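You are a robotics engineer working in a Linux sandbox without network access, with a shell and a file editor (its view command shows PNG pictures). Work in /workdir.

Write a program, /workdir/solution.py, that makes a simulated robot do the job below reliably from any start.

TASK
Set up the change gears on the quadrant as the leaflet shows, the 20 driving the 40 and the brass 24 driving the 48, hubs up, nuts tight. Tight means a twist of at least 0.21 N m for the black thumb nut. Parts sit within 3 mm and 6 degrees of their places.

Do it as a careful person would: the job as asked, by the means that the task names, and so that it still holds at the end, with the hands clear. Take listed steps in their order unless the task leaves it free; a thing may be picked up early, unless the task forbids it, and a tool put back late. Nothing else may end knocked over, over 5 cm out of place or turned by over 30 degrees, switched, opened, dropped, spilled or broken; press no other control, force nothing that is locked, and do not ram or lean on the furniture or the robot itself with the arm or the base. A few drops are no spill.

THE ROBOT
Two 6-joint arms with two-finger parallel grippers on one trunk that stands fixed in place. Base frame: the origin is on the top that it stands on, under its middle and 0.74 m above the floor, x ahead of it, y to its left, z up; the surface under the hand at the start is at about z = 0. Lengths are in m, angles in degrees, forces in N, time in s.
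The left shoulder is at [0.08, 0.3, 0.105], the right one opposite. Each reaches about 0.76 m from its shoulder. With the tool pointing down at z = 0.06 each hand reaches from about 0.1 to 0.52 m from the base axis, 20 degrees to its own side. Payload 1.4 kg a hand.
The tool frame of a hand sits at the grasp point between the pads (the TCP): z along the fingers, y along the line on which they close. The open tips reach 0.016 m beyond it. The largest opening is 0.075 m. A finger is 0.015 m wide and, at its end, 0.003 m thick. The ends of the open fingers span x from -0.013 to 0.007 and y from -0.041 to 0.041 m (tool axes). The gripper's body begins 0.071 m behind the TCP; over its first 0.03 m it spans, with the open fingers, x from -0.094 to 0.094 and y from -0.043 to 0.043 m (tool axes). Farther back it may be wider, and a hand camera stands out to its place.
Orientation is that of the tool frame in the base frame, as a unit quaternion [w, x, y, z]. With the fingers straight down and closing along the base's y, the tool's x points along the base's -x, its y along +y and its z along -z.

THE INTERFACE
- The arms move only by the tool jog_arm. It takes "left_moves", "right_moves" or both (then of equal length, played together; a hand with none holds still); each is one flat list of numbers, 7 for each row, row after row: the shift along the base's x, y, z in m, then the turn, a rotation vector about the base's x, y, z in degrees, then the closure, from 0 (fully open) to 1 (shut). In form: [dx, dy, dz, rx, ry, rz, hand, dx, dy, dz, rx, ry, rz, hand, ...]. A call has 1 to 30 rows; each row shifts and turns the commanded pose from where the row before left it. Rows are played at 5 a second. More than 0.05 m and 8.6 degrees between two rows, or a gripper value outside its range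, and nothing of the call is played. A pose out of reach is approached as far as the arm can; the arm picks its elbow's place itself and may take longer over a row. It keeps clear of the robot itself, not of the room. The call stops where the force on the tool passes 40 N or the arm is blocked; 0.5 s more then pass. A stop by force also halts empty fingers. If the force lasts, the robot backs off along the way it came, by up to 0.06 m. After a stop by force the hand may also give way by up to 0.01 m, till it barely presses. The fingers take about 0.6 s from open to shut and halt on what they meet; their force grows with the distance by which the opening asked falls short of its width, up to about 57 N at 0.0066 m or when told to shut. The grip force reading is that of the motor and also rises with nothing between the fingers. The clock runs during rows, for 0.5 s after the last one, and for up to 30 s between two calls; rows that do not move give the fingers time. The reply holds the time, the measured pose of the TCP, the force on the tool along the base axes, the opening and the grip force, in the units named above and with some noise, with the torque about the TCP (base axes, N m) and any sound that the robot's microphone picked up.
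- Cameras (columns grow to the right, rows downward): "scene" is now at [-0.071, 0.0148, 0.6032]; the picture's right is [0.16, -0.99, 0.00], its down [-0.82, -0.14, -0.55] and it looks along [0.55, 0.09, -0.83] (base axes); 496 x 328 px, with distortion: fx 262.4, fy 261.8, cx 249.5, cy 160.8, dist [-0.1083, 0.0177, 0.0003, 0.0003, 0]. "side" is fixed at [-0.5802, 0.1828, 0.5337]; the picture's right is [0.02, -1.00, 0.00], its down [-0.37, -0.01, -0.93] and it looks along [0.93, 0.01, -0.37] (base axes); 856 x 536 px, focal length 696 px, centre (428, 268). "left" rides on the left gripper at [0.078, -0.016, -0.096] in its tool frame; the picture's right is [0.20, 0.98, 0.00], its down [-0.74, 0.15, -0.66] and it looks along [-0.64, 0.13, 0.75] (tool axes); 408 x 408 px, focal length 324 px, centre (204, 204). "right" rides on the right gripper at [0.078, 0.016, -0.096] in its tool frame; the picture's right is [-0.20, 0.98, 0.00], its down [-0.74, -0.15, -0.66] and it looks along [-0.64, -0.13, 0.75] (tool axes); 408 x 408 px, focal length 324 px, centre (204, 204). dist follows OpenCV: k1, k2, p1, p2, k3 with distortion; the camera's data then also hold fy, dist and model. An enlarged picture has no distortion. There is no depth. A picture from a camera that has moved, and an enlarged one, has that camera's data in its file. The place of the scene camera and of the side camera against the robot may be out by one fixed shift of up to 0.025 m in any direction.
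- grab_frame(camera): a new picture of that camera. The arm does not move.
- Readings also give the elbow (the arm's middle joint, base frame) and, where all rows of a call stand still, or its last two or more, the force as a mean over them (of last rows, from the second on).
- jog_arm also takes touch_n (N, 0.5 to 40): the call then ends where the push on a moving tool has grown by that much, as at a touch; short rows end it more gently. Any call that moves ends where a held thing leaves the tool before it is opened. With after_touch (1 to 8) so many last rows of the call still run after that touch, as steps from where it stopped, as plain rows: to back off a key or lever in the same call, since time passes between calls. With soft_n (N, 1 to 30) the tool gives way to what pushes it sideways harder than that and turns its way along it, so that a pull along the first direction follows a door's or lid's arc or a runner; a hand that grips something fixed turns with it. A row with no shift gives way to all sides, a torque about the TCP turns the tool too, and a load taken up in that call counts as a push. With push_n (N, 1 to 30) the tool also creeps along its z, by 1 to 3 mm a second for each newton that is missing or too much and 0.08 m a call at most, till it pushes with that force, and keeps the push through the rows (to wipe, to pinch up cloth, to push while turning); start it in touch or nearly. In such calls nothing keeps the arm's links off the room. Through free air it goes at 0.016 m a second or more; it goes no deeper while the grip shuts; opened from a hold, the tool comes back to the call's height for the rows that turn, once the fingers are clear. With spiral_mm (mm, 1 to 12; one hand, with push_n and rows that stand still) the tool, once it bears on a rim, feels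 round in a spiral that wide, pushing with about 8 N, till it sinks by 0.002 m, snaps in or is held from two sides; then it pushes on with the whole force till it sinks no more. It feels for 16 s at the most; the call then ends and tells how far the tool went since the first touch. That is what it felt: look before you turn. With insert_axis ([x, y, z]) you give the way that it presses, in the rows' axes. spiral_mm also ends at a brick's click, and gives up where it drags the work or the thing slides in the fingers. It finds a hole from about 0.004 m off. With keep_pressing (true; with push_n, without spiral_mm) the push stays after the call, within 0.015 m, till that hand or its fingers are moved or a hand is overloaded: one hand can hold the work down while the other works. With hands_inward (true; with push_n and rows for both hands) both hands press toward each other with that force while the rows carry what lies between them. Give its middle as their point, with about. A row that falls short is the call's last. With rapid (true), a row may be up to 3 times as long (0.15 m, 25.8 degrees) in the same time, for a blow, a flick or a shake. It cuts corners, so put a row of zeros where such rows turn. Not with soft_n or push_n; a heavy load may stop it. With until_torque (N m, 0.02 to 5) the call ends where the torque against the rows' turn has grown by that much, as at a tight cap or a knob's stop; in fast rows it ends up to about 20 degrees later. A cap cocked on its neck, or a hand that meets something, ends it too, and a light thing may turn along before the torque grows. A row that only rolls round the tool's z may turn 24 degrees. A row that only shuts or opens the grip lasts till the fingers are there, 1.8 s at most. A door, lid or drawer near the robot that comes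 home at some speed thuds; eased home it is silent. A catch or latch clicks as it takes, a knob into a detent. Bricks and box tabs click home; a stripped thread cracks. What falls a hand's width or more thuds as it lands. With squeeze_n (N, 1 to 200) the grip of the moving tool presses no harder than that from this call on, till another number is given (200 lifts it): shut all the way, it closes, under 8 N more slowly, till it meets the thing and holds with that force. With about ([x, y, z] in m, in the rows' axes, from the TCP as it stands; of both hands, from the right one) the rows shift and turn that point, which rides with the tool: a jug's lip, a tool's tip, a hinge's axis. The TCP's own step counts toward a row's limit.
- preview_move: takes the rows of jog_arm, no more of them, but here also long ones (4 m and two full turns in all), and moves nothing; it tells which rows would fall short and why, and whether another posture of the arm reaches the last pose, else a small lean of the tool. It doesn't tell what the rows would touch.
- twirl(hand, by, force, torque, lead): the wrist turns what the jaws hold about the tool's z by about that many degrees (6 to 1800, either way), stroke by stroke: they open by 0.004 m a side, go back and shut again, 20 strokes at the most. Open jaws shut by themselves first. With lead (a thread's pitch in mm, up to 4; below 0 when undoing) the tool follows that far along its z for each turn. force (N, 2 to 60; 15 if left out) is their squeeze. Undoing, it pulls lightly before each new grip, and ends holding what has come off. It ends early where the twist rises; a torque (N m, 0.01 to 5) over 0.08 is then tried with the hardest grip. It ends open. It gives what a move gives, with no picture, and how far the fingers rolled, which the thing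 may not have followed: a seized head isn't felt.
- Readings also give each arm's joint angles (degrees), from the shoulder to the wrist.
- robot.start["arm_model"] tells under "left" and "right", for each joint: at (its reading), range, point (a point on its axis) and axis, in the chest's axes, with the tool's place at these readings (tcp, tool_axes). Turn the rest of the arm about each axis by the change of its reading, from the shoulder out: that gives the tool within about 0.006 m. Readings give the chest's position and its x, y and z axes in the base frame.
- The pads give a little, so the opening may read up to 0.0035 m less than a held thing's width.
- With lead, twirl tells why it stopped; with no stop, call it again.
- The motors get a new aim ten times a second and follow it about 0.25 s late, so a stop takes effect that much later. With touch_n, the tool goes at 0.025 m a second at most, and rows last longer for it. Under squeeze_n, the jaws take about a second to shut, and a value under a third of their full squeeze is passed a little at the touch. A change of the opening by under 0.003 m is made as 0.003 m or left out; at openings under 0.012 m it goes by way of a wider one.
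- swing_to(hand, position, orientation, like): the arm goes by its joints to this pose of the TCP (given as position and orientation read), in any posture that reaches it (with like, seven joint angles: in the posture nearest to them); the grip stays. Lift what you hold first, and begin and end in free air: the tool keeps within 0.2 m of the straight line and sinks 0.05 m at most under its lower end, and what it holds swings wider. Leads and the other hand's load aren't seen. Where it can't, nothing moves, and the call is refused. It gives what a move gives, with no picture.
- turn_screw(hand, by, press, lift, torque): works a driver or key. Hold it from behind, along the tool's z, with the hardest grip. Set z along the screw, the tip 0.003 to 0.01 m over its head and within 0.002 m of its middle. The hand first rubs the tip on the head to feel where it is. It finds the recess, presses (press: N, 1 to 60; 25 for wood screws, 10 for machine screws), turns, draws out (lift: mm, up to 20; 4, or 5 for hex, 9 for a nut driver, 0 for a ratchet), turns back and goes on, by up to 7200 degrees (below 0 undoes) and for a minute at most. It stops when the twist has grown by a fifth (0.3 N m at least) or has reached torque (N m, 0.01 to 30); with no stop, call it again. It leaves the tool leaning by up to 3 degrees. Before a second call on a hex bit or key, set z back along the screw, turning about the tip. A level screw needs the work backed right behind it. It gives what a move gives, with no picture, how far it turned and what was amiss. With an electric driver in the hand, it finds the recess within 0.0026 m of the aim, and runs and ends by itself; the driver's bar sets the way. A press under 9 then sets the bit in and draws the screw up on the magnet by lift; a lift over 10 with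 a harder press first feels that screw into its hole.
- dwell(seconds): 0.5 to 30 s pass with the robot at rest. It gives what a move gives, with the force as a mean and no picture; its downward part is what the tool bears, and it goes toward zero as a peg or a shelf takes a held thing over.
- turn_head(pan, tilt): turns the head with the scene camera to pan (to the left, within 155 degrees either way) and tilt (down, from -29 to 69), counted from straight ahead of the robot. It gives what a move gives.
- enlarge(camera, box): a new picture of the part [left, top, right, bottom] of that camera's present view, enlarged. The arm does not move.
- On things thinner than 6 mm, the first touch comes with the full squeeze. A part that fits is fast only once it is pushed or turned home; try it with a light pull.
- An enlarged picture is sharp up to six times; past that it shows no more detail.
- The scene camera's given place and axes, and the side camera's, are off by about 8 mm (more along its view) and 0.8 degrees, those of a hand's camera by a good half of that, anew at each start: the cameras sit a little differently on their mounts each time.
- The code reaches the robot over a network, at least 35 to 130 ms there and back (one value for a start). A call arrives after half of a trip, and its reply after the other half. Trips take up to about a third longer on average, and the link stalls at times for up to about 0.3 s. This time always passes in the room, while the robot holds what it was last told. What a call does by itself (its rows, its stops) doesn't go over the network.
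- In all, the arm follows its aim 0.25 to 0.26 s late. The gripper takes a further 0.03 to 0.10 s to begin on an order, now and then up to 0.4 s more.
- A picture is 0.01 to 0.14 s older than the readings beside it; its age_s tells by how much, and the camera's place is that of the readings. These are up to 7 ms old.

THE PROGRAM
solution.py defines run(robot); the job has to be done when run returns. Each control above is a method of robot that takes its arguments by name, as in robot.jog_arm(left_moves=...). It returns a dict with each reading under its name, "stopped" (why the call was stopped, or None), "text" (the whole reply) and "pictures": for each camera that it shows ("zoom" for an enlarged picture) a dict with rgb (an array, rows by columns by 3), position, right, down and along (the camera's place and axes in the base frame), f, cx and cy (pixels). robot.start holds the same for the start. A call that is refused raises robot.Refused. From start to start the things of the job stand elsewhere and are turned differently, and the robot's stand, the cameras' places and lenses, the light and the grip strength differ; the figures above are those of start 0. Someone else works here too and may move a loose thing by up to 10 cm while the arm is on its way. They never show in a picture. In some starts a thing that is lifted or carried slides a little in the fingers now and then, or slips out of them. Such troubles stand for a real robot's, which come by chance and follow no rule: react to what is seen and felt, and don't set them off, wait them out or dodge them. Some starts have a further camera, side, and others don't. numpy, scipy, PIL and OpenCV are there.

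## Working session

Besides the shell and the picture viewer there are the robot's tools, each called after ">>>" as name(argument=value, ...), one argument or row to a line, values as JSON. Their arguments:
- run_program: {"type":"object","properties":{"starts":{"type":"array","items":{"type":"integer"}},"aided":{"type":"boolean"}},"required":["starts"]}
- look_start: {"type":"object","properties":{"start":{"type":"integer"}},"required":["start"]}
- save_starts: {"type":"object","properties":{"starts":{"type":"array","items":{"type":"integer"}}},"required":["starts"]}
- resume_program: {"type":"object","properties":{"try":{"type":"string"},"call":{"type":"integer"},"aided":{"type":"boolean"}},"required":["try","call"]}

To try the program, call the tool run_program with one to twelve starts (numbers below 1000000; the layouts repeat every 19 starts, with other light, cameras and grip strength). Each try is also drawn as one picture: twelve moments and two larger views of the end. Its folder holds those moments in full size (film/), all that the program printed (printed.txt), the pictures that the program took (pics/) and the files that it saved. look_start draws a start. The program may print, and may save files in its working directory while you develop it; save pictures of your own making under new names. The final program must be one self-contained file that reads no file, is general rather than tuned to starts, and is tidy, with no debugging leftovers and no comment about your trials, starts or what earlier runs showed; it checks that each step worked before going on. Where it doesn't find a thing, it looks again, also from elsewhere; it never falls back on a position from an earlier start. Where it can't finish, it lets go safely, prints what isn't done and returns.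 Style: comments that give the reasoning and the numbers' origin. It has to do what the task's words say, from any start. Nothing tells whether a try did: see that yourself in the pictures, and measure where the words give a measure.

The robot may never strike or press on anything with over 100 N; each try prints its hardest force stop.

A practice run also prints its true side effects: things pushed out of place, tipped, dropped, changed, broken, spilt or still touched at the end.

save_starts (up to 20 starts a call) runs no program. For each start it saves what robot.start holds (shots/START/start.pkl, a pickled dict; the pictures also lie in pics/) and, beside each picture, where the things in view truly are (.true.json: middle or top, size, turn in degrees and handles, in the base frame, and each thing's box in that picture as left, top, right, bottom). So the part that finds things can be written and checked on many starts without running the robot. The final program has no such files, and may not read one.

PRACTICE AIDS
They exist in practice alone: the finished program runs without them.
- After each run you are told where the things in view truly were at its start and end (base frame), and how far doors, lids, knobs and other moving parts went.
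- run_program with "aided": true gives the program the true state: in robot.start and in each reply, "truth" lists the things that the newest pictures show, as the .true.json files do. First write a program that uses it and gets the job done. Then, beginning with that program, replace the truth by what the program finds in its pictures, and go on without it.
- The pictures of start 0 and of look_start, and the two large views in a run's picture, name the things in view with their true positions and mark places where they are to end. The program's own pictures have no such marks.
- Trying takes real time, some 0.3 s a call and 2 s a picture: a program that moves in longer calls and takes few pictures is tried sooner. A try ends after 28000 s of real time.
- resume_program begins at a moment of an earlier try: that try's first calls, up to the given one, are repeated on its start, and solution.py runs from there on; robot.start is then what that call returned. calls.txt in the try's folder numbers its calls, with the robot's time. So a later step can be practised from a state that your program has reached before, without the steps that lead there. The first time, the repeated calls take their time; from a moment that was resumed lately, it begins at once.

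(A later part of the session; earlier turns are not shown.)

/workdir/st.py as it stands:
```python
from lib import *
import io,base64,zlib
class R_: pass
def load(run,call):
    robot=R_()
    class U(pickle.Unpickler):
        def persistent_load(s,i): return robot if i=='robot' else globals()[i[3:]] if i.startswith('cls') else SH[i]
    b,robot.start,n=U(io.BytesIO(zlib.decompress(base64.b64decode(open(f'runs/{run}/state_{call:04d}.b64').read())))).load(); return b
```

```bash
cd /workdir && wc -l src/*.py && diff -r src my/src_032 && echo same && cat t43.py
```

```text
   142 src/a_geom.py
   233 src/b_shapes.py
   281 src/c_vision.py
   217 src/d_survey.py
   253 src/e_arm.py
   224 src/f_bench.py
   431 src/g_hands.py
   527 src/h_job.py
  2308 total
same
from st import *
import random
RIM_OPENING=30.
def rim_pose(part,yaw,pitch,side):
    R=hand_axes(yaw,pitch)@rot(side*90*DEG*UP)
    tip=part.middle*(1,1,0)+apply(upright((0,0,3),yaw),(6*np.tan(pitch)-part.shape.radius,0,0))
    return pose(R,tip+R@(0,np.sign(R[2,1])*RIM_OPENING/2,-TIP_Z))
def options(b,arm,p):
    ob=b.obstacles(arm,[p]); out=[]
    for pitch,yaw,side in itertools.product(np.radians([60,52,45]),np.arange(0,360,10)*DEG,(-1,1)):
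        T=rim_pose(p,yaw,pitch,side); back=-20*np.array([np.cos(yaw),np.sin(yaw),0])
        c=b.awkwardness(arm,[T,moved(T,back),moved(T,back+30*UP),drawn_back(T,LIFT),above(T,LIFT)],ob,RIM_OPENING)
        if c<np.inf: out.append((round(c,1),round(pitch/DEG),round(wrap(yaw-arm.heading(p.place))/DEG),side,np.round(arm.posture(T)/DEG).astype(int).tolist()))
    return sorted(out)
if __name__=='__main__':
    b=load('032_start303',403); p=[t for t in b.loose if t.shape is GEAR_40][0]
    print(p.middle.round(),[(t.shape.name[:3],*t.place[:2].round()) for t in b.loose if apart(t.place,p.place)<200])
    for arm in (b.left,b.right): o=options(b,arm,p); print(len(o),o[:6])
    random.seed(1)
    for run in ('032_start266','032_start270','032_start281','032_start275'):
      L=open(f'runs/{run}/log.txt').read(); import re
      for name,shape in (('40',GEAR_40),('48',GEAR_48)):
        b=load(run,int(re.search(r'\[(\d+)\] ===== %s-'%name,L)[1])); p=[t for t in b.loose if t.shape is shape][0]; home=p.place.copy(); res=[]
        while len(res)<8:
            c=home+(b.quadrant[:3,3]-home)*random.random()+[random.gauss(0,50),random.gauss(0,50),0]
            p.T=upright((c[0],c[1],20))@pose(rot([np.pi,0,0])); p.fallen=True
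            if b.obstacles(b.left,[p]).gaps(np.array([[*c[:2],0,shape.radius]])).min()<0: continue
            o=options(b,b.left,p); res.append('%d/%s'%(len(o),max([x[1] for x in o],default='-')))
        print(run,name,res,flush=True)
```

```bash
cd /workdir && cat src/g_hands.py
```

```text
# ---------------------------------------------------------------------------
# Picking parts up and putting them down
# ---------------------------------------------------------------------------

LIFT = 62.0  # takes a part and the fingers above all loose parts
HOVER = STUD_TOP + 12
ROBOT_FRONT = 200.0  # at a smaller x, the robot's guard against meeting itself stops some hand poses
# The far parts can only be reached with a hand that leans away, those by the arm's foot with one that leans back.
GRASP_PITCHES = np.radians([8, 16, 25, 35, 44, 50, -16, -25, -35])


def grasp_pose(part, yaw, pitch):
    """The more the hand leans, the nearer the part's axis comes to the lowest corner of the tips."""
    R, middle = hand_axes(yaw, pitch), -2.5 if part.shape is NUT else -1
    x = np.interp(pitch / DEG, [-45, -8, 8, 45], [TIP_BACK, middle, middle, TIP_X])
    height = part.shape.grip_z + ((TIP_X if pitch > 0 else TIP_BACK) - x) * np.sin(pitch)
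    return spun(part.T, 0) @ pose(R, UP * height - R @ (x, 0, TIP_Z))


def side_grasp_pose(part, yaw, pitch):
    """For a toppled part: its waist 5 mm behind the tips, if that keeps them above what it lies on."""
    R = hand_axes(yaw, pitch)
    waist = part.middle if askew(part, pose(R)) else apply(part.T, UP * part.shape.waist[1])
    T = pose(R, waist - R @ (0, 0, TIP_Z - 5))
    return above(T, max(0, part.bottom + 2 - apply(T, FINGER_BACK + FINGER_FRONT)[:, 2].min()))


def askew(part, T):
    """Whether the pads would not lie flat on the part. Such a grasp is only good for getting it out of a corner."""
    return bool(abs(T[:3, 1] @ part.T[:3, 2]) > 0.1)


def opening_for(part, T):
    """Leaves 7 mm on either side of the part."""
    return 14 + (np.ptp(np.vstack(part.hulls()) @ T[:3, 1]) if askew(part, T) else part.width)


def lean(grip):
    """The pitch of a hand that holds a part like grip, when the part is upright."""
    return np.arctan2(-grip[0, 2], -grip[2, 2])


def above(T, height):
    return moved(T, UP * height)


def hook_pose(part, yaw, pitch):
    """The shut tips 4 mm deep in the part's bore, with the hand rolled so that its camera is off the table."""
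    R = hand_axes(yaw, pitch) @ rot(100 * DEG * UP)
    return pose(R, part.place + UP * (part.shape.height - 4) - R @ (0, 0, TIP_Z - 2))


def drawn_back(T, height):
    """Above T, and back along the fingers so far that the camera has the whole part in view."""
    return moved(T, height * (UP - 0.6 * T[:3, 2] * (1, 1, 0) / -T[2, 2]))


def lifted(T, height):
    """Straight above T; but a hand that is stretched out, or reaches in under the shoulder, has to draw back."""
    stretched, tucked_in = T[2, 2] > -np.cos(40 * DEG), T[2, 0] > np.sin(12 * DEG) and T[0, 3] < ROBOT_FRONT
    return drawn_back(T, height) if stretched or tucked_in else above(T, height)


class Hands(Bench):

    def __init__(self, robot):
        super().__init__(robot)
        self.bad_grasps = []  # (arm, tool pose, cost, the angle up to which others count as like it)

    def reluctance(self, arm, T):
        """The cost of a grasp for being like those that did not work."""
        misses = [(offset(T, bad), cost, angle) for other, bad, cost, angle in self.bad_grasps if other is arm]
        return sum(cost for miss, cost, angle in misses
                   if np.linalg.norm(miss[:3]) < 25 and np.linalg.norm(miss[3:]) < angle)

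    def awkwardness(self, arm, poses, obstacles, opening, held=None):
        """0 for poses with ample room in the joints and round the hand, infinite for impossible ones."""
        postures = [arm.posture(T) for T in poses]
        margin = min(joint_margin(q) for q in postures) / DEG
        if margin < 2.5:
            return np.inf
        balls = np.vstack([arm.balls(q, opening, held) for q in postures])
        bulky = balls[balls[:, 3] > 10]  # all but the fingers, which are meant to come near the table
        gap = min(obstacles.gaps(balls).min(), (bulky[:, 2] - bulky[:, 3]).min())
        if gap < 2 or (balls[:, 2] - balls[:, 3]).min() < -1:
            return np.inf
        return 0.4 * max(0, 7 - margin) + 0.5 * max(0, 12 - gap) + (postures[0][5] / (70 * DEG)) ** 2

    def surroundings(self, arm, part, also=()):
        """The obstacles for picking the part up: everything but itself and what bears it."""
        if part.fallen:
            return self.obstacles(arm, [part], also, part.bottom + 5)
        under = [thing for thing in (self.strip, *self.assembly()) if thing and part.place[2] > 10
                 and apart(thing.place, part.place) < (70 if thing is self.strip else 5)]
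        return self.obstacles(arm, [part] + [thing for thing in under if thing.shape is not PLATE], also)

    @staticmethod
    def in_sight(arm, T, part, obstacles):
        """Whether the camera has a free line to the part's top with the tool at T."""
        top = np.r_[part.middle[:2], 2 * part.middle[2] - part.bottom]
        return obstacles.gaps(np.linspace((*top, 5), (*(T @ arm.mount())[:3, 3], 0), 15)).min() > 0

    @staticmethod
    def ways_to_grip(arm, part):
        """Tool poses with the fingers round the part, each with the cost of its lean."""
        if part.toppled:
            axis = part.T[:3, 2]
            for pitch, turn in itertools.product(GRASP_PITCHES, np.arange(0, 360, 10) * DEG):
                T = side_grasp_pose(part, np.arctan2(axis[1], axis[0]) + turn, pitch)
                # The nearer the hand is to the part's top, the less it has to lean to stand it up.
                cost = (abs(lean(inv(T) @ part.T)) - np.arccos(np.clip(axis[2], -1, 1)) + 50 * DEG) / (4 * DEG)
                if askew(part, T):  # it holds best with the pads nearly along its axis, or on its ends
                    cost = 18 + abs(pitch) / (12 * DEG) + 8 * abs(np.sin(2 * turn))
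                if opening_for(part, T) < FULL_OPENING:
                    yield cost, T
            return
        for pitch, turn in itertools.product(GRASP_PITCHES, np.arange(-120, 121, 10) * DEG):
            yaw = arm.heading(part.place) + turn
            T = grasp_pose(part, yaw, pitch)
            cost = abs(pitch) / (12 * DEG) + 2 * (pitch < 0) + 10 * abs(T[2, 1])
            if part.shape is BUSH:  # more than 37 degrees from the hand's plane, the key meets a pad
                cost += 0.15 * max(0, abs(wrap(yaw - yaw_of(part.T), np.pi)) / DEG - 25) * part.turned
            yield cost, T

    def grasps(self, arm, part, also=()):
        """Costs and tool poses for gripping the part, the cheapest first. also are further things in the way."""
        obstacles, found = self.surroundings(arm, part, also), []
        rim = apply(part.T, circle(part.shape.radius - 1, 0)[::3, :3])
        for cost, T in self.ways_to_grip(arm, part):
            cost += self.reluctance(arm, T) + self.awkwardness(
                arm, [T, lifted(T, 25), lifted(T, LIFT), drawn_back(T, LIFT)], obstacles, opening_for(part, T))
            if cost < np.inf:
                # The part should not scrape along anything as it rises, nor be hidden from the camera beforehand.
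                swept = np.vstack([rim + lifted(T, z)[:3, 3] - T[:3, 3] for z in (10, 20, 40)])
                cost += 10 * (obstacles.gaps(np.insert(swept, 3, 0, axis=1)).min() < 0)
                found.append((cost + 7 * (not self.in_sight(arm, drawn_back(T, LIFT), part, obstacles)), T))
        return sorted(found, key=lambda pair: pair[0])

    # -- finding parts ------------------------------------------------------

    def missing(self):
        known = self.loose + self.assembly() + [arm.held for arm in (self.left, self.right) if arm.held]
        return [shape for shape, count in STOCK.items()
                if shape is not GEAR_32 and sum(thing.shape is shape for thing in known) < count]

    def dropped(self):
        return [shape for shape in self.missing() if any(drop.shape is shape for drop in self.drops)]

    def survey(self, turn):
        """Takes stock from the head. Returns the places where a dropped part that is still missing may lie."""
        self.park(self.left)
        view = self.head_view(*turn)
        self.take_stock(view, afresh=turn == HEAD_TURNS[0])
        for thing in self.movables():
            view.cover(thing.hulls())
        places = []
        for shape in self.dropped():
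            for score, thing in fallen_sightings(view, shape, lambda place, give: self.on_table(place, -give)):
                if score > 0.35 and all(apart(thing.middle, place) > 60 for place in places):
                    places.append(thing.middle)
        return places[:3]

    def search_at(self, spots, turns=(0, -75, 75)):
        """Looks at the spots with the hand until no part is missing."""
        arm = self.left
        for spot, turn in itertools.product(spots, turns):
            if not self.missing():
                return
            arm.set_fingers(FULL_OPENING)
            posts = self.viewpoints(arm, spot, 250, [turn * DEG], (0, 8, 16, 25, 35, 45), 18)
            if any(self.reach(arm, post, 20) for post in itertools.islice(posts, 2)):
                self.take_stock(arm.look(), afresh=False)
                for shape in self.dropped():
                    part = Thing(shape, upright(spot))
                    if self.measure_fallen(arm, part, lambda place, give: apart(place, spot) < 130 + give):
                        self.loose.append(part)

    def search_bench(self, hints=()):
        """Looks for the parts that are not accounted for: at the hints, round the quadrant, and all over the table."""
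        self.search_at(hints)
        beside = ((30, -50), (0, 0), (-110, -60), (110, 0), (60, -130), (-20, 80))  # first what it hides from the head
        self.search_at(apply(self.quadrant, [(x, y, -20) for x, y in beside]))
        for turn in HEAD_TURNS[1:]:
            if self.missing():
                self.search_at(self.survey(turn))

    def examine(self, arm, part):
        """Measures the part from the hand. If it is gone, it is struck off the list."""
        eye = (arm.tool() @ arm.mount())[:3, 3]
        sight = (part.middle - eye) / np.linalg.norm(part.middle - eye)

        def aside(way):
            """The way without its share along the line of sight."""
            return np.cross(sight, np.cross(way, sight))

        def near(place, give):
            return np.linalg.norm(aside(place - part.middle)) < 35 + give and apart(place, part.middle) < 70 + give

        if not part.fallen and self.measure_upright(arm, part, aside) or self.measure_fallen(arm, part, near, [part.T]):
            return
        self.loose.remove(part)
        self.take_stock(arm.look(), afresh=False)
        raise Trouble(f"the {part.shape.name} is not where it was")

    def measure_upright(self, arm, part, aside):
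        """Returns whether the part was seen standing about where it should."""
        wide = arm.look()
        for thing in self.assembly():
            wide.cover(thing.hulls())
        found = sightings(wide, part.shape, lambda place, give: np.linalg.norm(aside(place - part.place)) < 18 + give,
                          part.place[2])
        if not found or found[0][0] < 0.3:
            return False
        near = Thing(part.shape, moved(part.T, aside(found[0][1].place - part.place)))
        view = arm.look(around(near, 7))
        others = [thing for thing in self.assembly() + self.loose if thing is not part]
        for doubt in (3.5, 9):
            fit = locate_part(view, near, (doubt, doubt, doubt, 0.005, 0.005, 0.02), others)
            if fit.share > 0.33:
                self.note_key(view, part, fit)
                if not part.surveyed:
                    part.T[:2, 3] = fit.T[:2, 3]
                arm.true_up(view, pose(p=fit.T[:3, 3]), pose(p=part.place))
                return True
        return False

    def measure_fallen(self, arm, part, wanted, guesses=()):
        """Returns whether the part was seen, lying any way round, at a place where wanted(place, give) holds."""
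        wide, shape, tried = arm.look(), part.shape, []
        others = [thing for thing in self.assembly() + self.movables() if thing is not part]
        found = sightings_on_gears(wide, shape, wanted, others) if shape in (WASHER, NUT) else []
        for thing in others + self.robot_things([]) + [thing for thing in self.furniture if thing.shape is LEAFLET]:
            if thing.shape.colour == shape.colour and thing.shape is not PLATE:
                wide.cover(thing.hulls())
        found += [pair for z in (0, COLLAR_Z) for pair in fallen_sightings(wide, shape, wanted, z)]
        for score, rough in sorted(found, key=lambda pair: -pair[0]):
            pixel = wide.pixels(rough.middle)
            if score < 0.3 or len(tried) == 4 or any(apart(pixel, other) < 25 for other in tried):
                continue
            tried.append(pixel)
            view = arm.look(around(rough, 14))
            fit = locate_tumbled(wide, view, rough, others, guesses)
            seen = fit and Thing(shape, fit.T)
            if seen and self.believable(seen) and all(np.linalg.norm(seen.middle - thing.middle) > 12
                                                      for thing in others if thing.shape is shape):
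                # The sagging arm sees things up to 10 mm high. A part that seems higher still is propped up.
                lift = self.obstacles(arm, [part]).top_at(seen.middle) - seen.bottom
                part.T = above(fit.T, lift if -11 < lift < 18 else -seen.bottom * (seen.bottom < 18))
                part.fallen = bool(part.bottom > 1 or part.T[2, 2] < np.cos(6 * DEG))
                part.turned = part.surveyed = False
                if not part.fallen:
                    part.T = upright(part.place * (1, 1, 0), yaw_of(part.T))
                    self.note_key(view, part, fit)
                arm.true_up(view, pose(p=fit.T[:3, 3]), pose(p=part.place))
                return True
        return False

    def lookouts(self, arm, part, turns):
        """For each turn that has one, a tool pose with a free view of the part."""
        obstacles = self.surroundings(arm, part)
        for turn in turns:
            posts = self.viewpoints(arm, part.middle + 5 * UP, 195, [turn], (0, 10, 20), 10)
            yield from itertools.islice((T for T in posts if self.in_sight(arm, T, part, obstacles)), 1)

    def approach(self, arm, part, T):
        """Takes the tool to T and measures the part: from there, or if it is hidden there, beforehand."""
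        flat_view = part.bottom > 25 and -T[2, 2] < np.cos(30 * DEG)  # too flat to tell a part from the gear under it
        if flat_view or not self.in_sight(arm, T, part, self.surroundings(arm, part)):
            turn = wrap(np.arctan2(-T[0, 1], T[1, 1]) - arm.heading(part.place))
            turns = sorted(np.arange(-105, 106, 15) * DEG, key=lambda other: abs(other - turn))
            part.surveyed = False
            if any(self.reach(arm, post) for post in self.lookouts(arm, part, turns)):
                self.examine(arm, part)
                trim = arm.trim
                self.travel(arm, T)
                arm.trim = trim
                return
        self.travel(arm, T)
        self.examine(arm, part)

    @staticmethod
    def note_key(view, part, fit):
        if part.shape in (NUT, WASHER):
            return
        yaw = key_yaw(view, Thing(part.shape, fit.seeming), roughly=True)
        if yaw is not None or part.turned and part.shape.teeth:
            part.T, part.turned = upright(part.place, yaw_of(fit.T) if yaw is None else yaw), True

    # -- gripping -----------------------------------------------------------

    def take(self, arm, part, T, stock):
        """From above the part: grips it with the tool at T, and lifts it. stock is the list that it leaves."""
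        shape, rough = part.shape, askew(part, T)
        arm.set_fingers(opening_for(part, T))
        arm.line_to(lifted(T, 25), pace=15)
        arm.settle(lifted(T, 25), 1.5, 2)
        arm.line_to(T, pace=6)
        arm.settle(T, 1.0, 4)
        if not (arm.shut_on(part.width, shape.squeeze) or rough and arm.opening > 8):
            arm.set_fingers(opening_for(part, T))
            arm.line_to(lifted(T, LIFT))
            raise Trouble(f"the fingers did not get hold of the {shape.name}")
        grip = inv(arm.tool()) @ part.T
        if not rough:  # the flat pads centre the part and set its axis parallel to them
            grip = moved(grip, (0, -grip[1, 3], 0), np.cross(grip[:3, 2], grip[:3, 2] * (1, 0, 1)))
        arm.held = Thing(shape, grip, part.turned)
        arm.held.fallen = rough
        stock.remove(part)
        top = lifted(T, max(LIFT, COLLAR_Z + HOVER - part.bottom if part.bottom > 25 else 0))  # clear of the studs
        arm.line_to(lifted(T, 20), pace=6)
        arm.line_to(top)
        arm.settle(top, 4, 2)
        if not rough:
            self.check_grip(arm)

    def check_grip(self, arm):
        """Measures how the part sits between the fingers; it may have slid."""
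        held, fits = arm.held, []
        if arm.grips():
            view = arm.look(around(arm.in_hand(), 6))
            view.T = arm.mount()
            for doubt, tilt, share in ((1.2, 1.5, 0.38), (4, 6, 0.3)):
                fits.append(locate_part(view, held, (doubt, 0.4 * doubt, doubt, 0.4 * DEG, tilt * DEG, 0.7 * DEG)))
                if fits[-1].share > share:
                    held.T = fits[-1].T
                    return
        # In the hand's shadow few edges show. They will do if they bear out that nothing has changed.
        if not fits or fits[0].share < 0.24:
            raise Trouble(f"the {held.shape.name} is not seen in the hand")
        held.T = fits[0].T

    def let_go(self, arm, rise):
        """Opens the fingers a little and takes them straight up."""
        arm.held = None
        arm.set_fingers(arm.width + 12)
        arm.line_to(above(arm.tool(), rise))

    # -- bringing parts nearer ----------------------------------------------

    def drag(self, part):
        """Draws a part that is too far to be gripped 60 mm nearer, by its bore."""
        arm = self.left
        obstacles = self.obstacles(arm, [part])
        options = []
        for pitch, turn in itertools.product(np.radians([45, 50, 55, 60]), np.radians([0, -10, 10, -20, 20])):
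            yaw = arm.heading(part.place) + turn
            way = -60 * np.array([np.cos(yaw), np.sin(yaw), 0])
            T = hook_pose(part, yaw, pitch)
            room = obstacles.gaps(np.array([(*part.place + way * k / 3, part.shape.radius) for k in (1, 2, 3)])).min()
            cost = self.awkwardness(arm, [T, above(T, 12), drawn_back(T, LIFT), moved(T, way)], obstacles, 0)
            options.append((cost + pitch / (10 * DEG) + abs(turn) + max(0, 10 - room), yaw, pitch, way))
        cost, yaw, pitch, way = min(options, key=lambda option: option[0])
        if cost == np.inf or part.shape is BUSH:  # a bush would topple
            if part.fallen:  # a fresh search will tell whether it is really there
                self.loose.remove(part)
                self.doubted.append(part.middle)
            raise Trouble(f"neither hand can get at the {part.shape.name}")
        arm.set_fingers(0, squeeze_n=10)
        self.travel(arm, drawn_back(hook_pose(part, yaw, pitch), LIFT))
        self.examine(arm, part)
        T = hook_pose(part, yaw, pitch)
        arm.line_to(above(T, 12))
        arm.settle(above(T, 12), 1.5, 3)
        arm.press_down(16)
        # Aiming low keeps the soft arm bearing on the bore's rim with a few newtons.
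        arm.line_to(above(arm.tool(), -20), moved(arm.tool(), way - 20 * UP), pace=4)
        part.T, part.surveyed = moved(part.T, (arm.tool()[:3, 3] - T[:3, 3]) * (1, 1, 0)), False
        arm.line_to(drawn_back(arm.tool(), LIFT))

    def free_spots(self, arm, key, pitch):
        """Costs and poses for the held part, on free cloth where the left hand can grip it from any side."""
        shape, origin, found = arm.held.shape, arm.in_hand().place, []
        rest = Thing(shape, resting(shape, rot_log(hand_axes(0, pitch) @ arm.held.T[:3, :3])))
        obstacles = self.obstacles(arm)
        crowd = Obstacles(self.finished() + self.furniture + self.movables() + self.robot_things([]))
        for radius, heading in itertools.product(range(230, 411, 20), np.arange(-80, 60, 5) * DEG):
            spot = self.left.origin * (1, 1, 0) + radius * np.array([np.cos(heading), np.sin(heading), 0])
            room = crowd.gaps(np.array([[*spot, shape.radius + 20 * rest.toppled]])).min()
            if room > 18 and spot[0] > ROBOT_FRONT and self.on_table(spot, shape.radius + 40):
                found.append((0.1 * max(0, 50 - room) + apart(spot, origin) / 150 + ((radius - 320) / 80) ** 2, spot))
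        options = []
        for cost, spot in sorted(found, key=lambda pair: pair[0]):
            for turn in np.arange(-120, 121, 20) * DEG:
                P = upright(spot, arm.heading(spot) + turn) @ rest.T
                T = P @ inv(arm.held.T)
                extra = self.awkwardness(arm, [T, above(T, 25), above(T, LIFT)], obstacles, arm.width + 12)
                if rest.toppled:  # with its top towards the arm, it can be stood up next time
                    extra += 2 * abs(wrap(np.arctan2(-P[1, 2], -P[0, 2]) - self.left.heading(spot)))
                elif key is not None:
                    extra += 2 * abs(wrap(yaw_of(P) - key))
                if extra < np.inf:
                    options.append((cost + extra, P))
            if len(options) > 60:
                break
        return sorted(options, key=lambda pair: pair[0])

    def put_down(self, arm, key=None):
        """Puts the held part on a free spot, as upright as the hand can. Returns it."""
        held, upright_pitch = arm.held, lean(arm.held.T)
        # From up to 24 degrees, every part rights itself. Else it is laid on its side, or just put somewhere.
        tilts = np.copysign(np.radians([0, 12, 24, 90, 100, 110]), upright_pitch)
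        for pitch in [*(upright_pitch - tilts)] * (not held.fallen) + [16 * DEG]:
            spots = -48 * DEG < pitch < 56 * DEG and self.free_spots(arm, key, pitch)
            if spots:
                break
        else:
            raise Trouble(f"there is no free spot for the {held.shape.name}")
        spot = spots[0][1]
        self.travel(arm, above(spot @ inv(held.T), LIFT))
        try:
            if not held.fallen:
                self.check_grip(arm)
        except Trouble:  # a part that cannot be seen is still set down by touch
            held.fallen = True
            if not arm.grips():
                raise
        T = spot @ inv(held.T)
        arm.line_to(above(T, LIFT - 6))
        arm.settle(above(T, LIFT - 6), 3, 2)
        arm.line_to(above(T, 45))
        if arm.press_down(45 + 12) > 12 + 7 and not held.fallen:
            arm.line_to(above(T, LIFT))
            self.loose.append(Thing(UNKNOWN, upright(spot[:3, 3] * (1, 1, 0))))
            held.fallen = True
            raise Trouble("something is in the way on the table")
        part = arm.in_hand()
        part.T = above(part.T, -part.bottom) if part.toppled else upright(part.place * (1, 1, 0), yaw_of(part.T))
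        part.fallen = held.fallen or pitch != upright_pitch
        self.loose.append(part)
        self.let_go(arm, LIFT)
        return part
```

```bash
cd /workdir && cat src/h_job.py
```

```text
# ---------------------------------------------------------------------------
# The job
# ---------------------------------------------------------------------------

# The leaflet's steps 2 to 8. Stud A is 60 mm from the middle stud B (20 + 40 teeth), and C 72 mm (24 + 48).
STEPS = ([(BUSH, stud) for stud in "ABC"]
         + [(GEAR_20, "A"), (SPACER, "C"), (GEAR_40, "B"), (SPACER, "A"), (GEAR_24, "B"), (GEAR_48, "C")]
         + [(WASHER, stud) for stud in "ABC"] + [(NUT, stud) for stud in "ABC"])
SEATS = [0.0, 4.0, 24.0, 44.0, 49.0]  # heights above the collar, from the bush up to the nut
DRIVERS = {GEAR_40: GEAR_20, GEAR_48: GEAR_24}
SEATED = 2.5  # a picture gives a part's height to about 1 mm
THREAD_PITCH = 1.25  # M8
TIGHT = 0.21  # N m
NUT_OPENING = 46.0  # leaves 9 mm on either side while the hand swings back round a nut
# Where a nut is aimed, in mm ahead of the stud and beside it. It finds the thread from about 1 mm off.
# A nut in the leaning hand stands about 1.5 mm farther ahead than it is measured, so the first aim is that short.
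NUT_AIMS = [(-1.5, 0), (-3.3, 0), (0.3, 0), (-1.5, -1.8), (-1.5, 1.8)]
ATTEMPTS = 15
PATIENCE = 2400  # seconds for one step: enough to search the whole bench twice


class Job(Hands):

    def __init__(self, robot):
        super().__init__(robot)
        self.done = 0  # how many of the steps are finished
        self.keys_seen = set()  # the studs on which the bush's key has been measured
        self.idle_twists = []  # what the wrist's friction alone reads as, from strokes on a free nut

    def stud_pose(self, stud, height, yaw):
        return upright(apply(self.quadrant, STUDS[stud]) + UP * height, yaw)

    def stud_under(self, place):
        return next((stud for stud in STUDS if apart(place, apply(self.quadrant, STUDS[stud])) < 20), None)

    def finished(self):
        """The assembly as it will be."""
        return quadrant_things(self.quadrant) + [
            Thing(shape, self.stud_pose(stud, SEATS[level], 0))
            for stud in STUDS for level, shape in enumerate(shape for shape, at in STEPS if at == stud)]

    def key(self, shape, stud):
        """The yaw that the part needs on the stud, or None if any will do."""
        if shape is BUSH:  # its key has to face the robot, or the hand's camera could not measure it later
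            return self.left.heading(apply(self.quadrant, STUDS[stud])) + np.pi
        return None if shape in (WASHER, NUT) else yaw_of(self.stacks[stud][0].T)

    def neighbours(self, stud):
        """The obstacles for work on a stud: everything but itself and its parts."""
        own = [thing for thing in self.assembly() if thing.shape is not PLATE and self.stud_under(thing.place) == stud]
        return self.obstacles(self.left, own)

    def sweep(self, grip, stud, height):
        """A nut's yaws along the widest clockwise stroke that the hand can make when it holds it like grip."""
        arm, hand, obstacles = self.left, inv(grip), self.neighbours(stud)
        place = self.stud_pose(stud, height, 0)[:3, 3]
        yaws = arm.heading(place) - np.arctan2(-hand[0, 1], hand[1, 1]) + np.arange(91, -92, -7) * DEG
        costs = [self.awkwardness(arm, [upright(place, yaw) @ hand], obstacles, NUT_OPENING) for yaw in yaws]
        return yaws[largest_patch(np.isfinite(costs))]

    def seating(self, held, stud):
        """The cost and the yaw of the best way to put the held part on the stud."""
        arm, key = self.left, self.key(held.shape, stud)
        if held.shape is NUT:  # far from the middle of the pads, a nut rolls out of them when it is turned
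            yaws = self.sweep(held.T, stud, HOVER)
            return (6 - len(yaws) / 4.5, yaws[0]) if len(yaws) > 12 and abs(lean(held.T)) < 21 * DEG else (np.inf, 0.0)
        obstacles, options = self.neighbours(stud), []
        leeway = 180 if key is None or not held.turned else 75 if held.shape is BUSH else 0
        for turn in np.arange(-leeway, leeway + 1, 15) * DEG:
            yaw = (key or 0.0) + turn
            poses = [self.stud_pose(stud, z, yaw) @ inv(held.T) for z in (SEATS[len(self.stacks[stud])], HOVER)]
            cost = self.awkwardness(arm, poses, obstacles, held.shape.width + 12)
            options.append((cost + turn ** 2 * held.turned, yaw))
        return min(options)

    def plan(self, part, stud, inertia=0.0):
        """The arm and the grasp for the part, and whether it can go on the stud from that grasp.

        inertia is the cost of turning the hand by a radian from where it is.
        """
        def grasps_of(arm):
            return sorted([(cost + inertia * np.linalg.norm(offset(arm.tool(), T)[3:]), T)
                           for cost, T in self.grasps(arm, part)], key=lambda pair: pair[0])

        grasps = grasps_of(self.left)
        best = (np.inf, None)
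        for cost, T in grasps:
            if stud and not part.fallen and cost < best[0] and 0 < lean(inv(T) @ part.T) < 27 * DEG:
                cost += self.seating(Thing(part.shape, inv(T) @ part.T, part.turned), stud)[0]
                best = min(best, (cost, T), key=lambda pair: pair[0])
        if best[0] < (np.inf if part.relays > 1 else 9 + inertia):
            return self.left, best[1], True
        options = [(cost, self.left, T) for cost, T in grasps[:1]]
        if not options or options[0][0] > 7 + inertia:
            options += [(cost + 3, self.right, T) for cost, T in grasps_of(self.right)[:1]]
        return (*min(options, key=lambda option: option[0], default=(0, None, None))[1:], False)

    def pick(self, part, stud):
        """Picks the part up, for the stud if it can. Returns the arm, and whether it could."""
        arm, T, direct = self.plan(part, stud)
        if arm is None:
            self.drag(part)
            arm, T, direct = self.plan(part, stud)
        if arm is None:
            raise Trouble(f"the {part.shape.name} is still out of reach")
        if arm is self.right:
            self.park(self.left)
            if not arm.calibrated:
                self.calibrate(arm)
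        keyed = stud and self.key(part.shape, stud) is not None
        try:
            for looks in range(5):
                arm.set_fingers(opening_for(part, T))
                self.approach(arm, part, drawn_back(T, LIFT))
                if keyed and looks == 0 and not part.fallen and (direct or part.shape is BUSH):
                    self.find_key(arm, part)
                    stud = stud if part.turned else None
                T, direct = self.vetted_plan(arm, part, stud, 1 + 2 * looks)
                miss = offset(arm.tool(), drawn_back(T, LIFT))
                if np.linalg.norm(miss[:3]) < 20 and np.linalg.norm(miss[3:]) < 13 * DEG:
                    self.take(arm, part, T, self.loose)
                    return arm, direct and (part.turned or not keyed)
            raise Trouble(f"no steady grasp was found for the {part.shape.name}")
        except Trouble:
            self.bad_grasps.append((arm, T, 2.0, 18 * DEG))
            raise

    def vetted_plan(self, arm, part, stud, inertia):
        """The plan for an arm that is over the part, among the grasps that the robot's guard allows."""
        while True:
            planned, T, direct = self.plan(part, stud, inertia)
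            if planned is not arm:
                raise Trouble(f"the {part.shape.name} needs the other hand")
            if not arm.guarded([arm.posture(P) for P in (drawn_back(T, LIFT), T, lifted(T, LIFT))]):
                return T, direct
            self.bad_grasps.append((arm, T, np.inf, 7 * DEG))  # the next grasp, 10 degrees on, may be allowed

    def find_key(self, arm, part):
        """Looks from other sides until the key or keyway is known."""
        turns = np.radians([105, -105, 60, -60, 0] if part.shape is BUSH else [60, -60, 0, 105, -105])
        for post in self.lookouts(arm, part, turns):
            if not part.turned and self.reach(arm, post):
                self.examine(arm, part)

    def relay(self, arm, part, key=None):
        """Stands the held part nearer and turned towards key; or turned round, if its own key was not seen."""
        if key is not None and not part.turned:
            key = yaw_of(part.T) + np.pi
        self.put_down(arm, key).relays = part.relays + 1
        if arm is self.right:
            self.park(arm)

    def fetch(self, shape, stud):
        """Ends with such a part in the left hand, held so that it can go on the stud."""
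        while True:
            parts = [part for part in self.loose if part.shape is shape]
            if not parts:
                raise Trouble(f"no {shape.name} was found")
            part = min(parts, key=lambda part: (not part.fallen, -part.relays, apart(part.place, self.quadrant[:3, 3])))
            if part.relays > 6:
                raise Trouble(f"the {shape.name} cannot be turned the right way")
            arm, direct = self.pick(part, stud)
            if direct:
                return
            self.relay(arm, part, self.key(shape, stud))

    # -- looking at the assembly --------------------------------------------

    def inspect(self, stud):
        """Measures the stud's key and its last part.

        Returns by how much that part is above its seat, or None if it is not on the stud.
        """
        arm, stack = self.left, self.stacks[stud]
        bush, part, seat = stack[0], stack[-1], SEATS[len(stack) - 1]
        arm.set_fingers(FULL_OPENING)
        # The camera is behind the hand, so it faces the key when the hand points the opposite way.
        facing = wrap(yaw_of(bush.T) + np.pi - arm.heading(bush.place)) if len(stack) < 3 else 0.0
        turns = sorted(np.arange(-105, 106, 35) * DEG, key=lambda turn: abs(wrap(turn - facing)) + 0.3 * abs(turn))
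        excess, clear_views = None, 0
        for heights in ([part.place[2] - COLLAR_Z], np.arange(seat, STUD_TOP, 10)):
            guesses = [Thing(part.shape, self.stud_pose(stud, height, yaw_of(part.T))) for height in heights]
            for turn in turns[:1] + turns[2::2] + turns[1::2]:
                view = self.close_up(stud, turn, guesses)
                if view is None:
                    continue
                clear_views += 1
                others = [thing for thing in self.assembly() if thing is not part]
                fit = max([locate_part(view, guess, (0.6, 0.6, 5, 0.01, 0.01, 0.02), others) for guess in guesses],
                          key=lambda fit: fit.share)
                if fit.share > 0.3 and fit.T[2, 3] > COLLAR_Z + seat - 4:  # it cannot be below its seat
                    excess = fit.T[2, 3] - COLLAR_Z - seat
                    yaw = yaw_of((fit if part.shape.teeth else part).T)
                    part.T = self.stud_pose(stud, seat + excess * (excess > SEATED), yaw)
                    part.turned = bool(part.shape.teeth)
                    if len(stack) > 2 or self.measure_key(view, stud):
                        return excess
            if excess is not None:  # the key was not seen, so it is taken to be where it last was
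                return excess
        if clear_views < 4:
            raise Trouble(f"stud {stud} could not be made out")
        return None

    def close_up(self, stud, turn, guesses):
        """An enlarged view of the stud and the guesses for its last part, trued up on the rest of the assembly."""
        arm, stack = self.left, self.stacks[stud]
        posts = self.viewpoints(arm, stack[0].place + 28 * UP, 205, [turn], (20, 12, 30), 12)
        if not any(self.reach(arm, post) for post in posts):
            return None
        view, T, fit = self.sight_assembly(arm, 3, 0.7 * DEG, stud, guesses, without=stack[-1])
        if fit.share < ASSEMBLY_SHARE:
            return None
        arm.true_up(view, fit.T, T)
        return arm.look(np.vstack([around(thing, 5) for thing in (stack[0], *guesses)]))

    def measure_key(self, view, stud):
        """Returns whether the view shows the key of the stud's bush."""
        bush, *rest = self.stacks[stud]
        others = [thing for thing in self.assembly() if thing is not bush]
        fit = locate_part(view, bush, (0.5, 0.5, 0.5, 0.005, 0.005, 0.02), others)
        yaw = key_yaw(view, Thing(BUSH, fit.seeming), rest)
        if yaw is not None:
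            bush.T = upright(bush.place, yaw)
            self.keys_seen.add(stud)
        return yaw is not None

    def share_in_view(self, arm, T):
        """How much of the assembly the camera would see past the held part with the tool at T."""
        view = View(self.robot.start["pictures"][arm.side], T @ arm.mount())
        view.cover([apply(T, hull) for hull in arm.finger_hulls()] + arm.in_hand(T).hulls())
        return view.shows(view.pixels(visible_edges(self.assembly(), view.eye)[:, :3])).mean()

    def take_aim(self, arm, stud, T):
        """Brings the tool to T, and trues the arm up on the stud while it bears its load."""
        obstacles = self.obstacles(arm)
        stops = [T]
        if self.share_in_view(arm, T) < 0.3:  # a large gear hides the quadrant, so it stops beside it first
            beside = [moved(T, np.cross(T[:3, 1], UP) * x + T[:3, 1] * y)
                      for x in (0, -40, 40) for y in (-110, -80, 80, 110)]
            beside = [P for P in beside if self.awkwardness(arm, [P], obstacles, arm.opening, arm.held) < 5]
            stops = sorted(beside, key=lambda P: -self.share_in_view(arm, P))[:1] + stops
        doubts, seen = (3.5, 0.8 * DEG), False
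        arm.trim = np.eye(4)
        for stop in stops:
            self.travel(arm, stop)
            arm.settle(stop, 3, 2)
            self.check_grip(arm)
            view, frame, fit = self.sight_assembly(arm, *doubts, stud, [arm.in_hand()])
            if fit.share > ASSEMBLY_SHARE:
                arm.true_up(view, fit.T, frame)
                doubts, seen = (1.0, 0.2 * DEG), True
        if not seen:
            raise Trouble(f"stud {stud} was not seen from the hand")

    # -- mounting -----------------------------------------------------------

    def meshing_yaw(self, shape, stud, yaw):
        """The yaw nearest to the given one at which a gap of the gear faces a tooth of its driver."""
        driver = next(thing for thing in self.assembly() if thing.shape is DRIVERS[shape])
        line = np.arctan2(*(self.stud_pose(stud, 0, 0)[:3, 3] - driver.place)[1::-1])
        phase = driver.shape.teeth * (yaw_of(driver.T) - line) + shape.teeth * (yaw - line - np.pi) - np.pi
        return yaw - wrap(phase) / shape.teeth

    def held_height(self):
        return self.left.in_hand().place[2] - COLLAR_Z

    def hover(self, stud):
        """Brings the held part over the stud. Returns its yaw."""
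        arm = self.left
        cost, yaw = self.seating(arm.held, stud)
        if cost < np.inf:
            self.take_aim(arm, stud, self.stud_pose(stud, HOVER, yaw) @ inv(arm.held.T))
        if cost == np.inf or self.seating(arm.held, stud)[0] == np.inf:
            raise Trouble(f"the {arm.held.shape.name} sits too badly in the hand")
        return yaw

    def mount(self, stud):
        """Slides the held part down the stud, and lets go when it is home."""
        arm, stack = self.left, self.stacks[stud]
        shape, seat = arm.held.shape, SEATS[len(stack)]
        keyed = self.key(shape, stud) is not None

        def slide_to(level):
            # The finger tips stand out below a washer, so that it falls the last few millimetres.
            for attempt in range(10):
                if attempt:
                    arm.wiggle(arm.in_hand().place, min(0.7 + 0.3 * attempt, 3), (1.5 + 1.5 * attempt) * DEG * keyed)
                arm.press_down(self.held_height() - level + 1)
                if self.held_height() < level + (4.5 if shape is WASHER else 1.8):
                    return
            raise Trouble(f"the {shape.name} sticks on stud {stud}")

        yaw = self.hover(stud)
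        # The part is lined up 5 mm above the stud's top and, unless it is a washer, again above the shoulder.
        for level in [STUD_TOP] if shape is WASHER else [STUD_TOP, SHOULDER_Z]:
            T = self.stud_pose(stud, level + 5, yaw) @ inv(arm.held.T)
            arm.line_to(T, pace=6)
            arm.settle(T, 1.0, 4)
        if shape in DRIVERS:
            slide_to(seat + TEETH_TOP + 2.5)
            arm.turn_about(arm.in_hand().place, self.meshing_yaw(shape, stud, yaw) - yaw)
        slide_to(seat)
        stack.append(Thing(shape, self.stud_pose(stud, seat, yaw_of(arm.in_hand().T)), bool(shape.teeth)))
        self.let_go(arm, max(15, STUD_TOP + 8 - seat - shape.grip_z))

    def take_off(self, stud):
        """Lifts the stud's last part off again."""
        arm, part = self.left, self.stacks[stud][-1]
        grasps = self.grasps(arm, part)
        if not grasps:
            raise Trouble(f"the hand cannot get at the {part.shape.name} on stud {stud}")
        part.turned = False
        if part.shape is BUSH:
            self.keys_seen.discard(stud)
        self.travel(arm, lifted(grasps[0][1], LIFT))
        self.take(arm, part, grasps[0][1], self.stacks[stud])

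    # -- the nuts -----------------------------------------------------------

    def stroke(self, grip, stud, height, yaws, **options):
        """Turns the hand about the stud through the yaws. Returns the height to which that takes a nut."""
        arm = self.left
        heights = np.maximum(height + THREAD_PITCH * (yaws - yaws[0]) / (2 * np.pi), SEATS[-1])
        postures = [arm.posture(self.stud_pose(stud, z, yaw) @ inv(grip)) for z, yaw in zip(heights, yaws)]
        arm.play(postures[1:], **options)
        if not arm.reply["stopped"]:
            self.idle_twists.append(arm.twist())
        return heights[-1]

    def find_thread(self, stud, yaw):
        """Sets the held nut down at one aim after another. Returns whether it sank onto the thread."""
        # A nut that bears on the stud's top reads up to 3 mm high. On the thread it stands 3.5 mm lower.
        arm, top = self.left, STUD_TOP + 1.8
        for ahead, aside in NUT_AIMS:
            T = self.stud_pose(stud, STUD_TOP + 5, yaw) @ inv(arm.held.T)
            T = moved(T, ahead * np.cross(T[:3, 1], UP) + aside * T[:3, 1])
            arm.line_to(T, pace=6)
            arm.settle(T, 0.8, 4)
            arm.press_down(12)
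            top = max(top, self.held_height())
            if self.held_height() < top - 2.5:
                return True
            arm.line_to(above(arm.tool(), 13), pace=4)
        return False

    def start_nut(self, stud):
        """Sets the held nut on the thread and turns it, and lets go when a light pull shows that it has caught."""
        arm = self.left
        for _ in range(3):
            self.hover(stud)
            yaws = self.sweep(arm.held.T, stud, HOVER)
            if self.find_thread(stud, yaws[0]):
                # Aiming 2 mm low keeps the nut bearing on the thread.
                self.stroke(arm.held.T, stud, self.held_height() - 2, yaws)
                caught = self.held_height()
                # Half of these 24 mm takes up the push and the arm's slack; the rest pulls with about 5 N.
                arm.line_to(above(arm.tool(), 24), pace=4)
                if self.held_height() < caught + 5 and arm.grips():
                    self.stacks[stud].append(Thing(NUT, self.stud_pose(stud, caught, 0)))
                    arm.held = None
                    arm.line_to(above(arm.tool(), -18), pace=4)
                    arm.set_fingers(NUT_OPENING)
                    arm.line_to(above(arm.tool(), 25))
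                    return
            arm.line_to(above(arm.tool(), HOVER - self.held_height()), pace=6)
        raise Trouble(f"the nut does not take the thread of stud {stud}")

    def screw_down(self, stud):
        """Runs the stud's nut down stroke by stroke, and tightens it."""
        arm, nut = self.left, self.stacks[stud][-1]
        height = max(nut.place[2] - COLLAR_Z, SEATS[-1])
        grips = [inv(grasp_pose(Thing(NUT, np.eye(4)), 0, pitch)) for pitch in GRASP_PITCHES[:2]]
        grip, yaws = max([(grip, self.sweep(grip, stud, height + 2)) for grip in grips], key=lambda pair: len(pair[1]))

        def tool_at(yaw):
            return self.stud_pose(stud, height, yaw) @ inv(grip)

        def regrip(yaw):
            arm.set_fingers(NUT_OPENING)
            now = yaws.mean() + wrap(yaw_of(arm.tool() @ grip) - yaws.mean())
            swing = np.linspace(now, yaw, 2 + int(abs(yaw - now) / (15 * DEG)))[1:]
            arm.play([arm.posture(tool_at(a)) for a in swing], rapid=True)
            arm.settle(tool_at(yaw), 1.5, 2)
            if not arm.shut_on(NUT.width, 200):
                raise Trouble(f"the fingers missed the nut on stud {stud}")

        arm.set_fingers(NUT_OPENING)
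        self.travel(arm, above(tool_at(yaws[0]), 22))
        arm.settle(above(tool_at(yaws[0]), 22), 1.5, 2)
        arm.line_to(tool_at(yaws[0]), pace=6)
        # The thread is about six turns long. The strokes go on for up to ten.
        for _ in range(int(10 * 2 * np.pi / np.ptp(yaws))):
            regrip(yaws[0])
            height = self.stroke(grip, stud, height, yaws, until_torque=0.15)
            nut.T = self.stud_pose(stud, height, 0)
            if arm.reply["stopped"]:
                regrip(yaws.mean() + 25 * DEG)
                if self.tighten(nut):
                    arm.set_fingers(NUT_OPENING)
                    arm.line_to(above(arm.tool(), 25))
                    return
        raise Trouble(f"the nut on stud {stud} does not get tight")

    def tighten(self, nut):
        """Turns on in small steps while reading the twist. Returns whether the nut is tight."""
        arm, friction, best = self.left, np.median(self.idle_twists), 0.0
        # A seated nut takes about 0.1 N m more with each step, and the fingers slip near 0.55 N m.
        for _ in range(12):
            arm.turn_about(nut.place, -4 * DEG)
            twists = [arm.twist()]
            for _ in range(2):
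                arm.read(self.robot.dwell(seconds=0.5))
                twists.append(arm.twist())
            best = max(best, np.mean(twists) - friction)
            if best > 1.6 * TIGHT:
                break
        # The mean of three readings is good to about 0.03 N m.
        return best > TIGHT + 0.06

    # -- the whole job ------------------------------------------------------

    def clear_way(self, shape):
        """Moves parts away that the hand could not get at once the large gears are on."""
        for part in [part for part in self.loose if part.shape not in (shape, GEAR_32, UNKNOWN)]:
            if apart(part.place, self.quadrant[:3, 3]) < 200:
                now, later = ([cost for cost, _ in self.grasps(self.left, part, also)]
                              for also in ([], self.finished()))
                if now and min(later, default=np.inf) > max(6, now[0] + 2):
                    self.relay(self.pick(part, None)[0], part)

    def step(self, shape, stud, level):
        """Puts one part on. It takes up from wherever an earlier attempt has ended."""
        if len(self.stacks[stud]) == level:
            if shape in DRIVERS:
                self.clear_way(shape)
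            if level in (1, 2):  # a bush spins freely, so it may have been turned since
                self.inspect(stud)
            self.fetch(shape, stud)
            (self.start_nut if shape is NUT else self.mount)(stud)
        excess = self.inspect(stud)
        if shape is NUT and excess is not None:
            self.screw_down(stud)
            excess = self.inspect(stud)
        if excess is None:
            self.drops.append(self.stacks[stud].pop())
            raise Trouble(f"the {shape.name} is not on stud {stud}")
        if excess > SEATED or stud not in self.keys_seen:
            if shape is not NUT:
                self.take_off(stud)
            raise Trouble(f"the {shape.name} did not sit right on stud {stud}")

    def free_hand(self, arm):
        """Gets a hand up and empty, whatever it was doing."""
        if arm.held:
            arm.set_fingers(0)
            if not arm.grips():
                # It may have turned between the fingers; but over a stud, they may have shut on what is under it.
                arm.width, arm.held.fallen = arm.opening, True
                if arm.opening < 4 or self.stud_under(arm.tool()[:3, 3]):
                    self.drops.append(arm.in_hand())
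                    arm.held = None
        if not arm.held:
            arm.set_fingers(min(FULL_OPENING, max(arm.opening, SPACER.width) + 14))
        T = arm.tool()
        lowest = arm.in_hand().bottom if arm.held else T[2, 3] - 20
        rise = (COLLAR_Z + HOVER if self.stud_under(T[:3, 3]) else LIFT - 10) - lowest
        if rise > 0:
            arm.line_to(lifted(T, rise), pace=6)
        if arm.held:
            self.put_down(arm)

    def recover(self):
        """Frees the hands, and finds every part again."""
        (shape, stud), earlier = STEPS[self.done], len(self.drops)
        self.free_hand(self.left)
        if self.right.sights:
            self.free_hand(self.right)
            self.park(self.right)
        if not self.left.calibrated or not self.missing():
            return
        hints = self.survey(HEAD_TURNS[0])
        # A part that fell while it was over its stud may have stayed on it. The step then checks that.
        for drop in self.drops[earlier:]:
            if drop.shape is shape and shape in self.missing() and self.stud_under(drop.place) == stud:
                stack = self.stacks[stud]
                stack.append(Thing(shape, self.stud_pose(stud, SEATS[len(stack)], yaw_of(drop.T))))
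        last = [np.r_[drop.place[:2], 20] for drop in self.drops[-1:] if drop.shape in self.missing()]
        self.search_bench(last + hints)

    def insist(self, action, *arguments):
        """Tries the action until it works. A refused call, or a fit that breaks down, is a trouble like any other."""
        start = self.left.reply["time_s"]
        for attempt in range(ATTEMPTS):
            try:
                if attempt:
                    self.recover()
                return action(*arguments)
            except Exception as trouble:
                print(f"Trouble: {trouble}")
            if self.left.reply["time_s"] > start + PATIENCE:
                break
        raise Trouble("all attempts at one step failed")

    def work(self):
        self.get_bearings()
        self.insist(self.calibrate, self.left)
        self.insist(self.search_bench)
        for shape, stud in STEPS:
            self.insist(self.step, shape, stud, len(self.stacks[stud]))
            self.done += 1

    def withdraw(self):
        for arm in (self.left, self.right):
            if arm.sights:
                self.free_hand(arm)
                self.park(arm)


def run(robot):
    job = Job(robot)
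    for action in (job.work, job.withdraw):
        try:
            action()
        except Exception as trouble:  # whatever has ended the work, the hands still have to let go
            print(f"Stopped: {trouble}")
    left = [f"{shape.name} on stud {stud}" for shape, stud in STEPS[job.done:]]
    print("Not done: " + ", ".join(left) if left else "The change gears are set up and the nuts are tight.")
```

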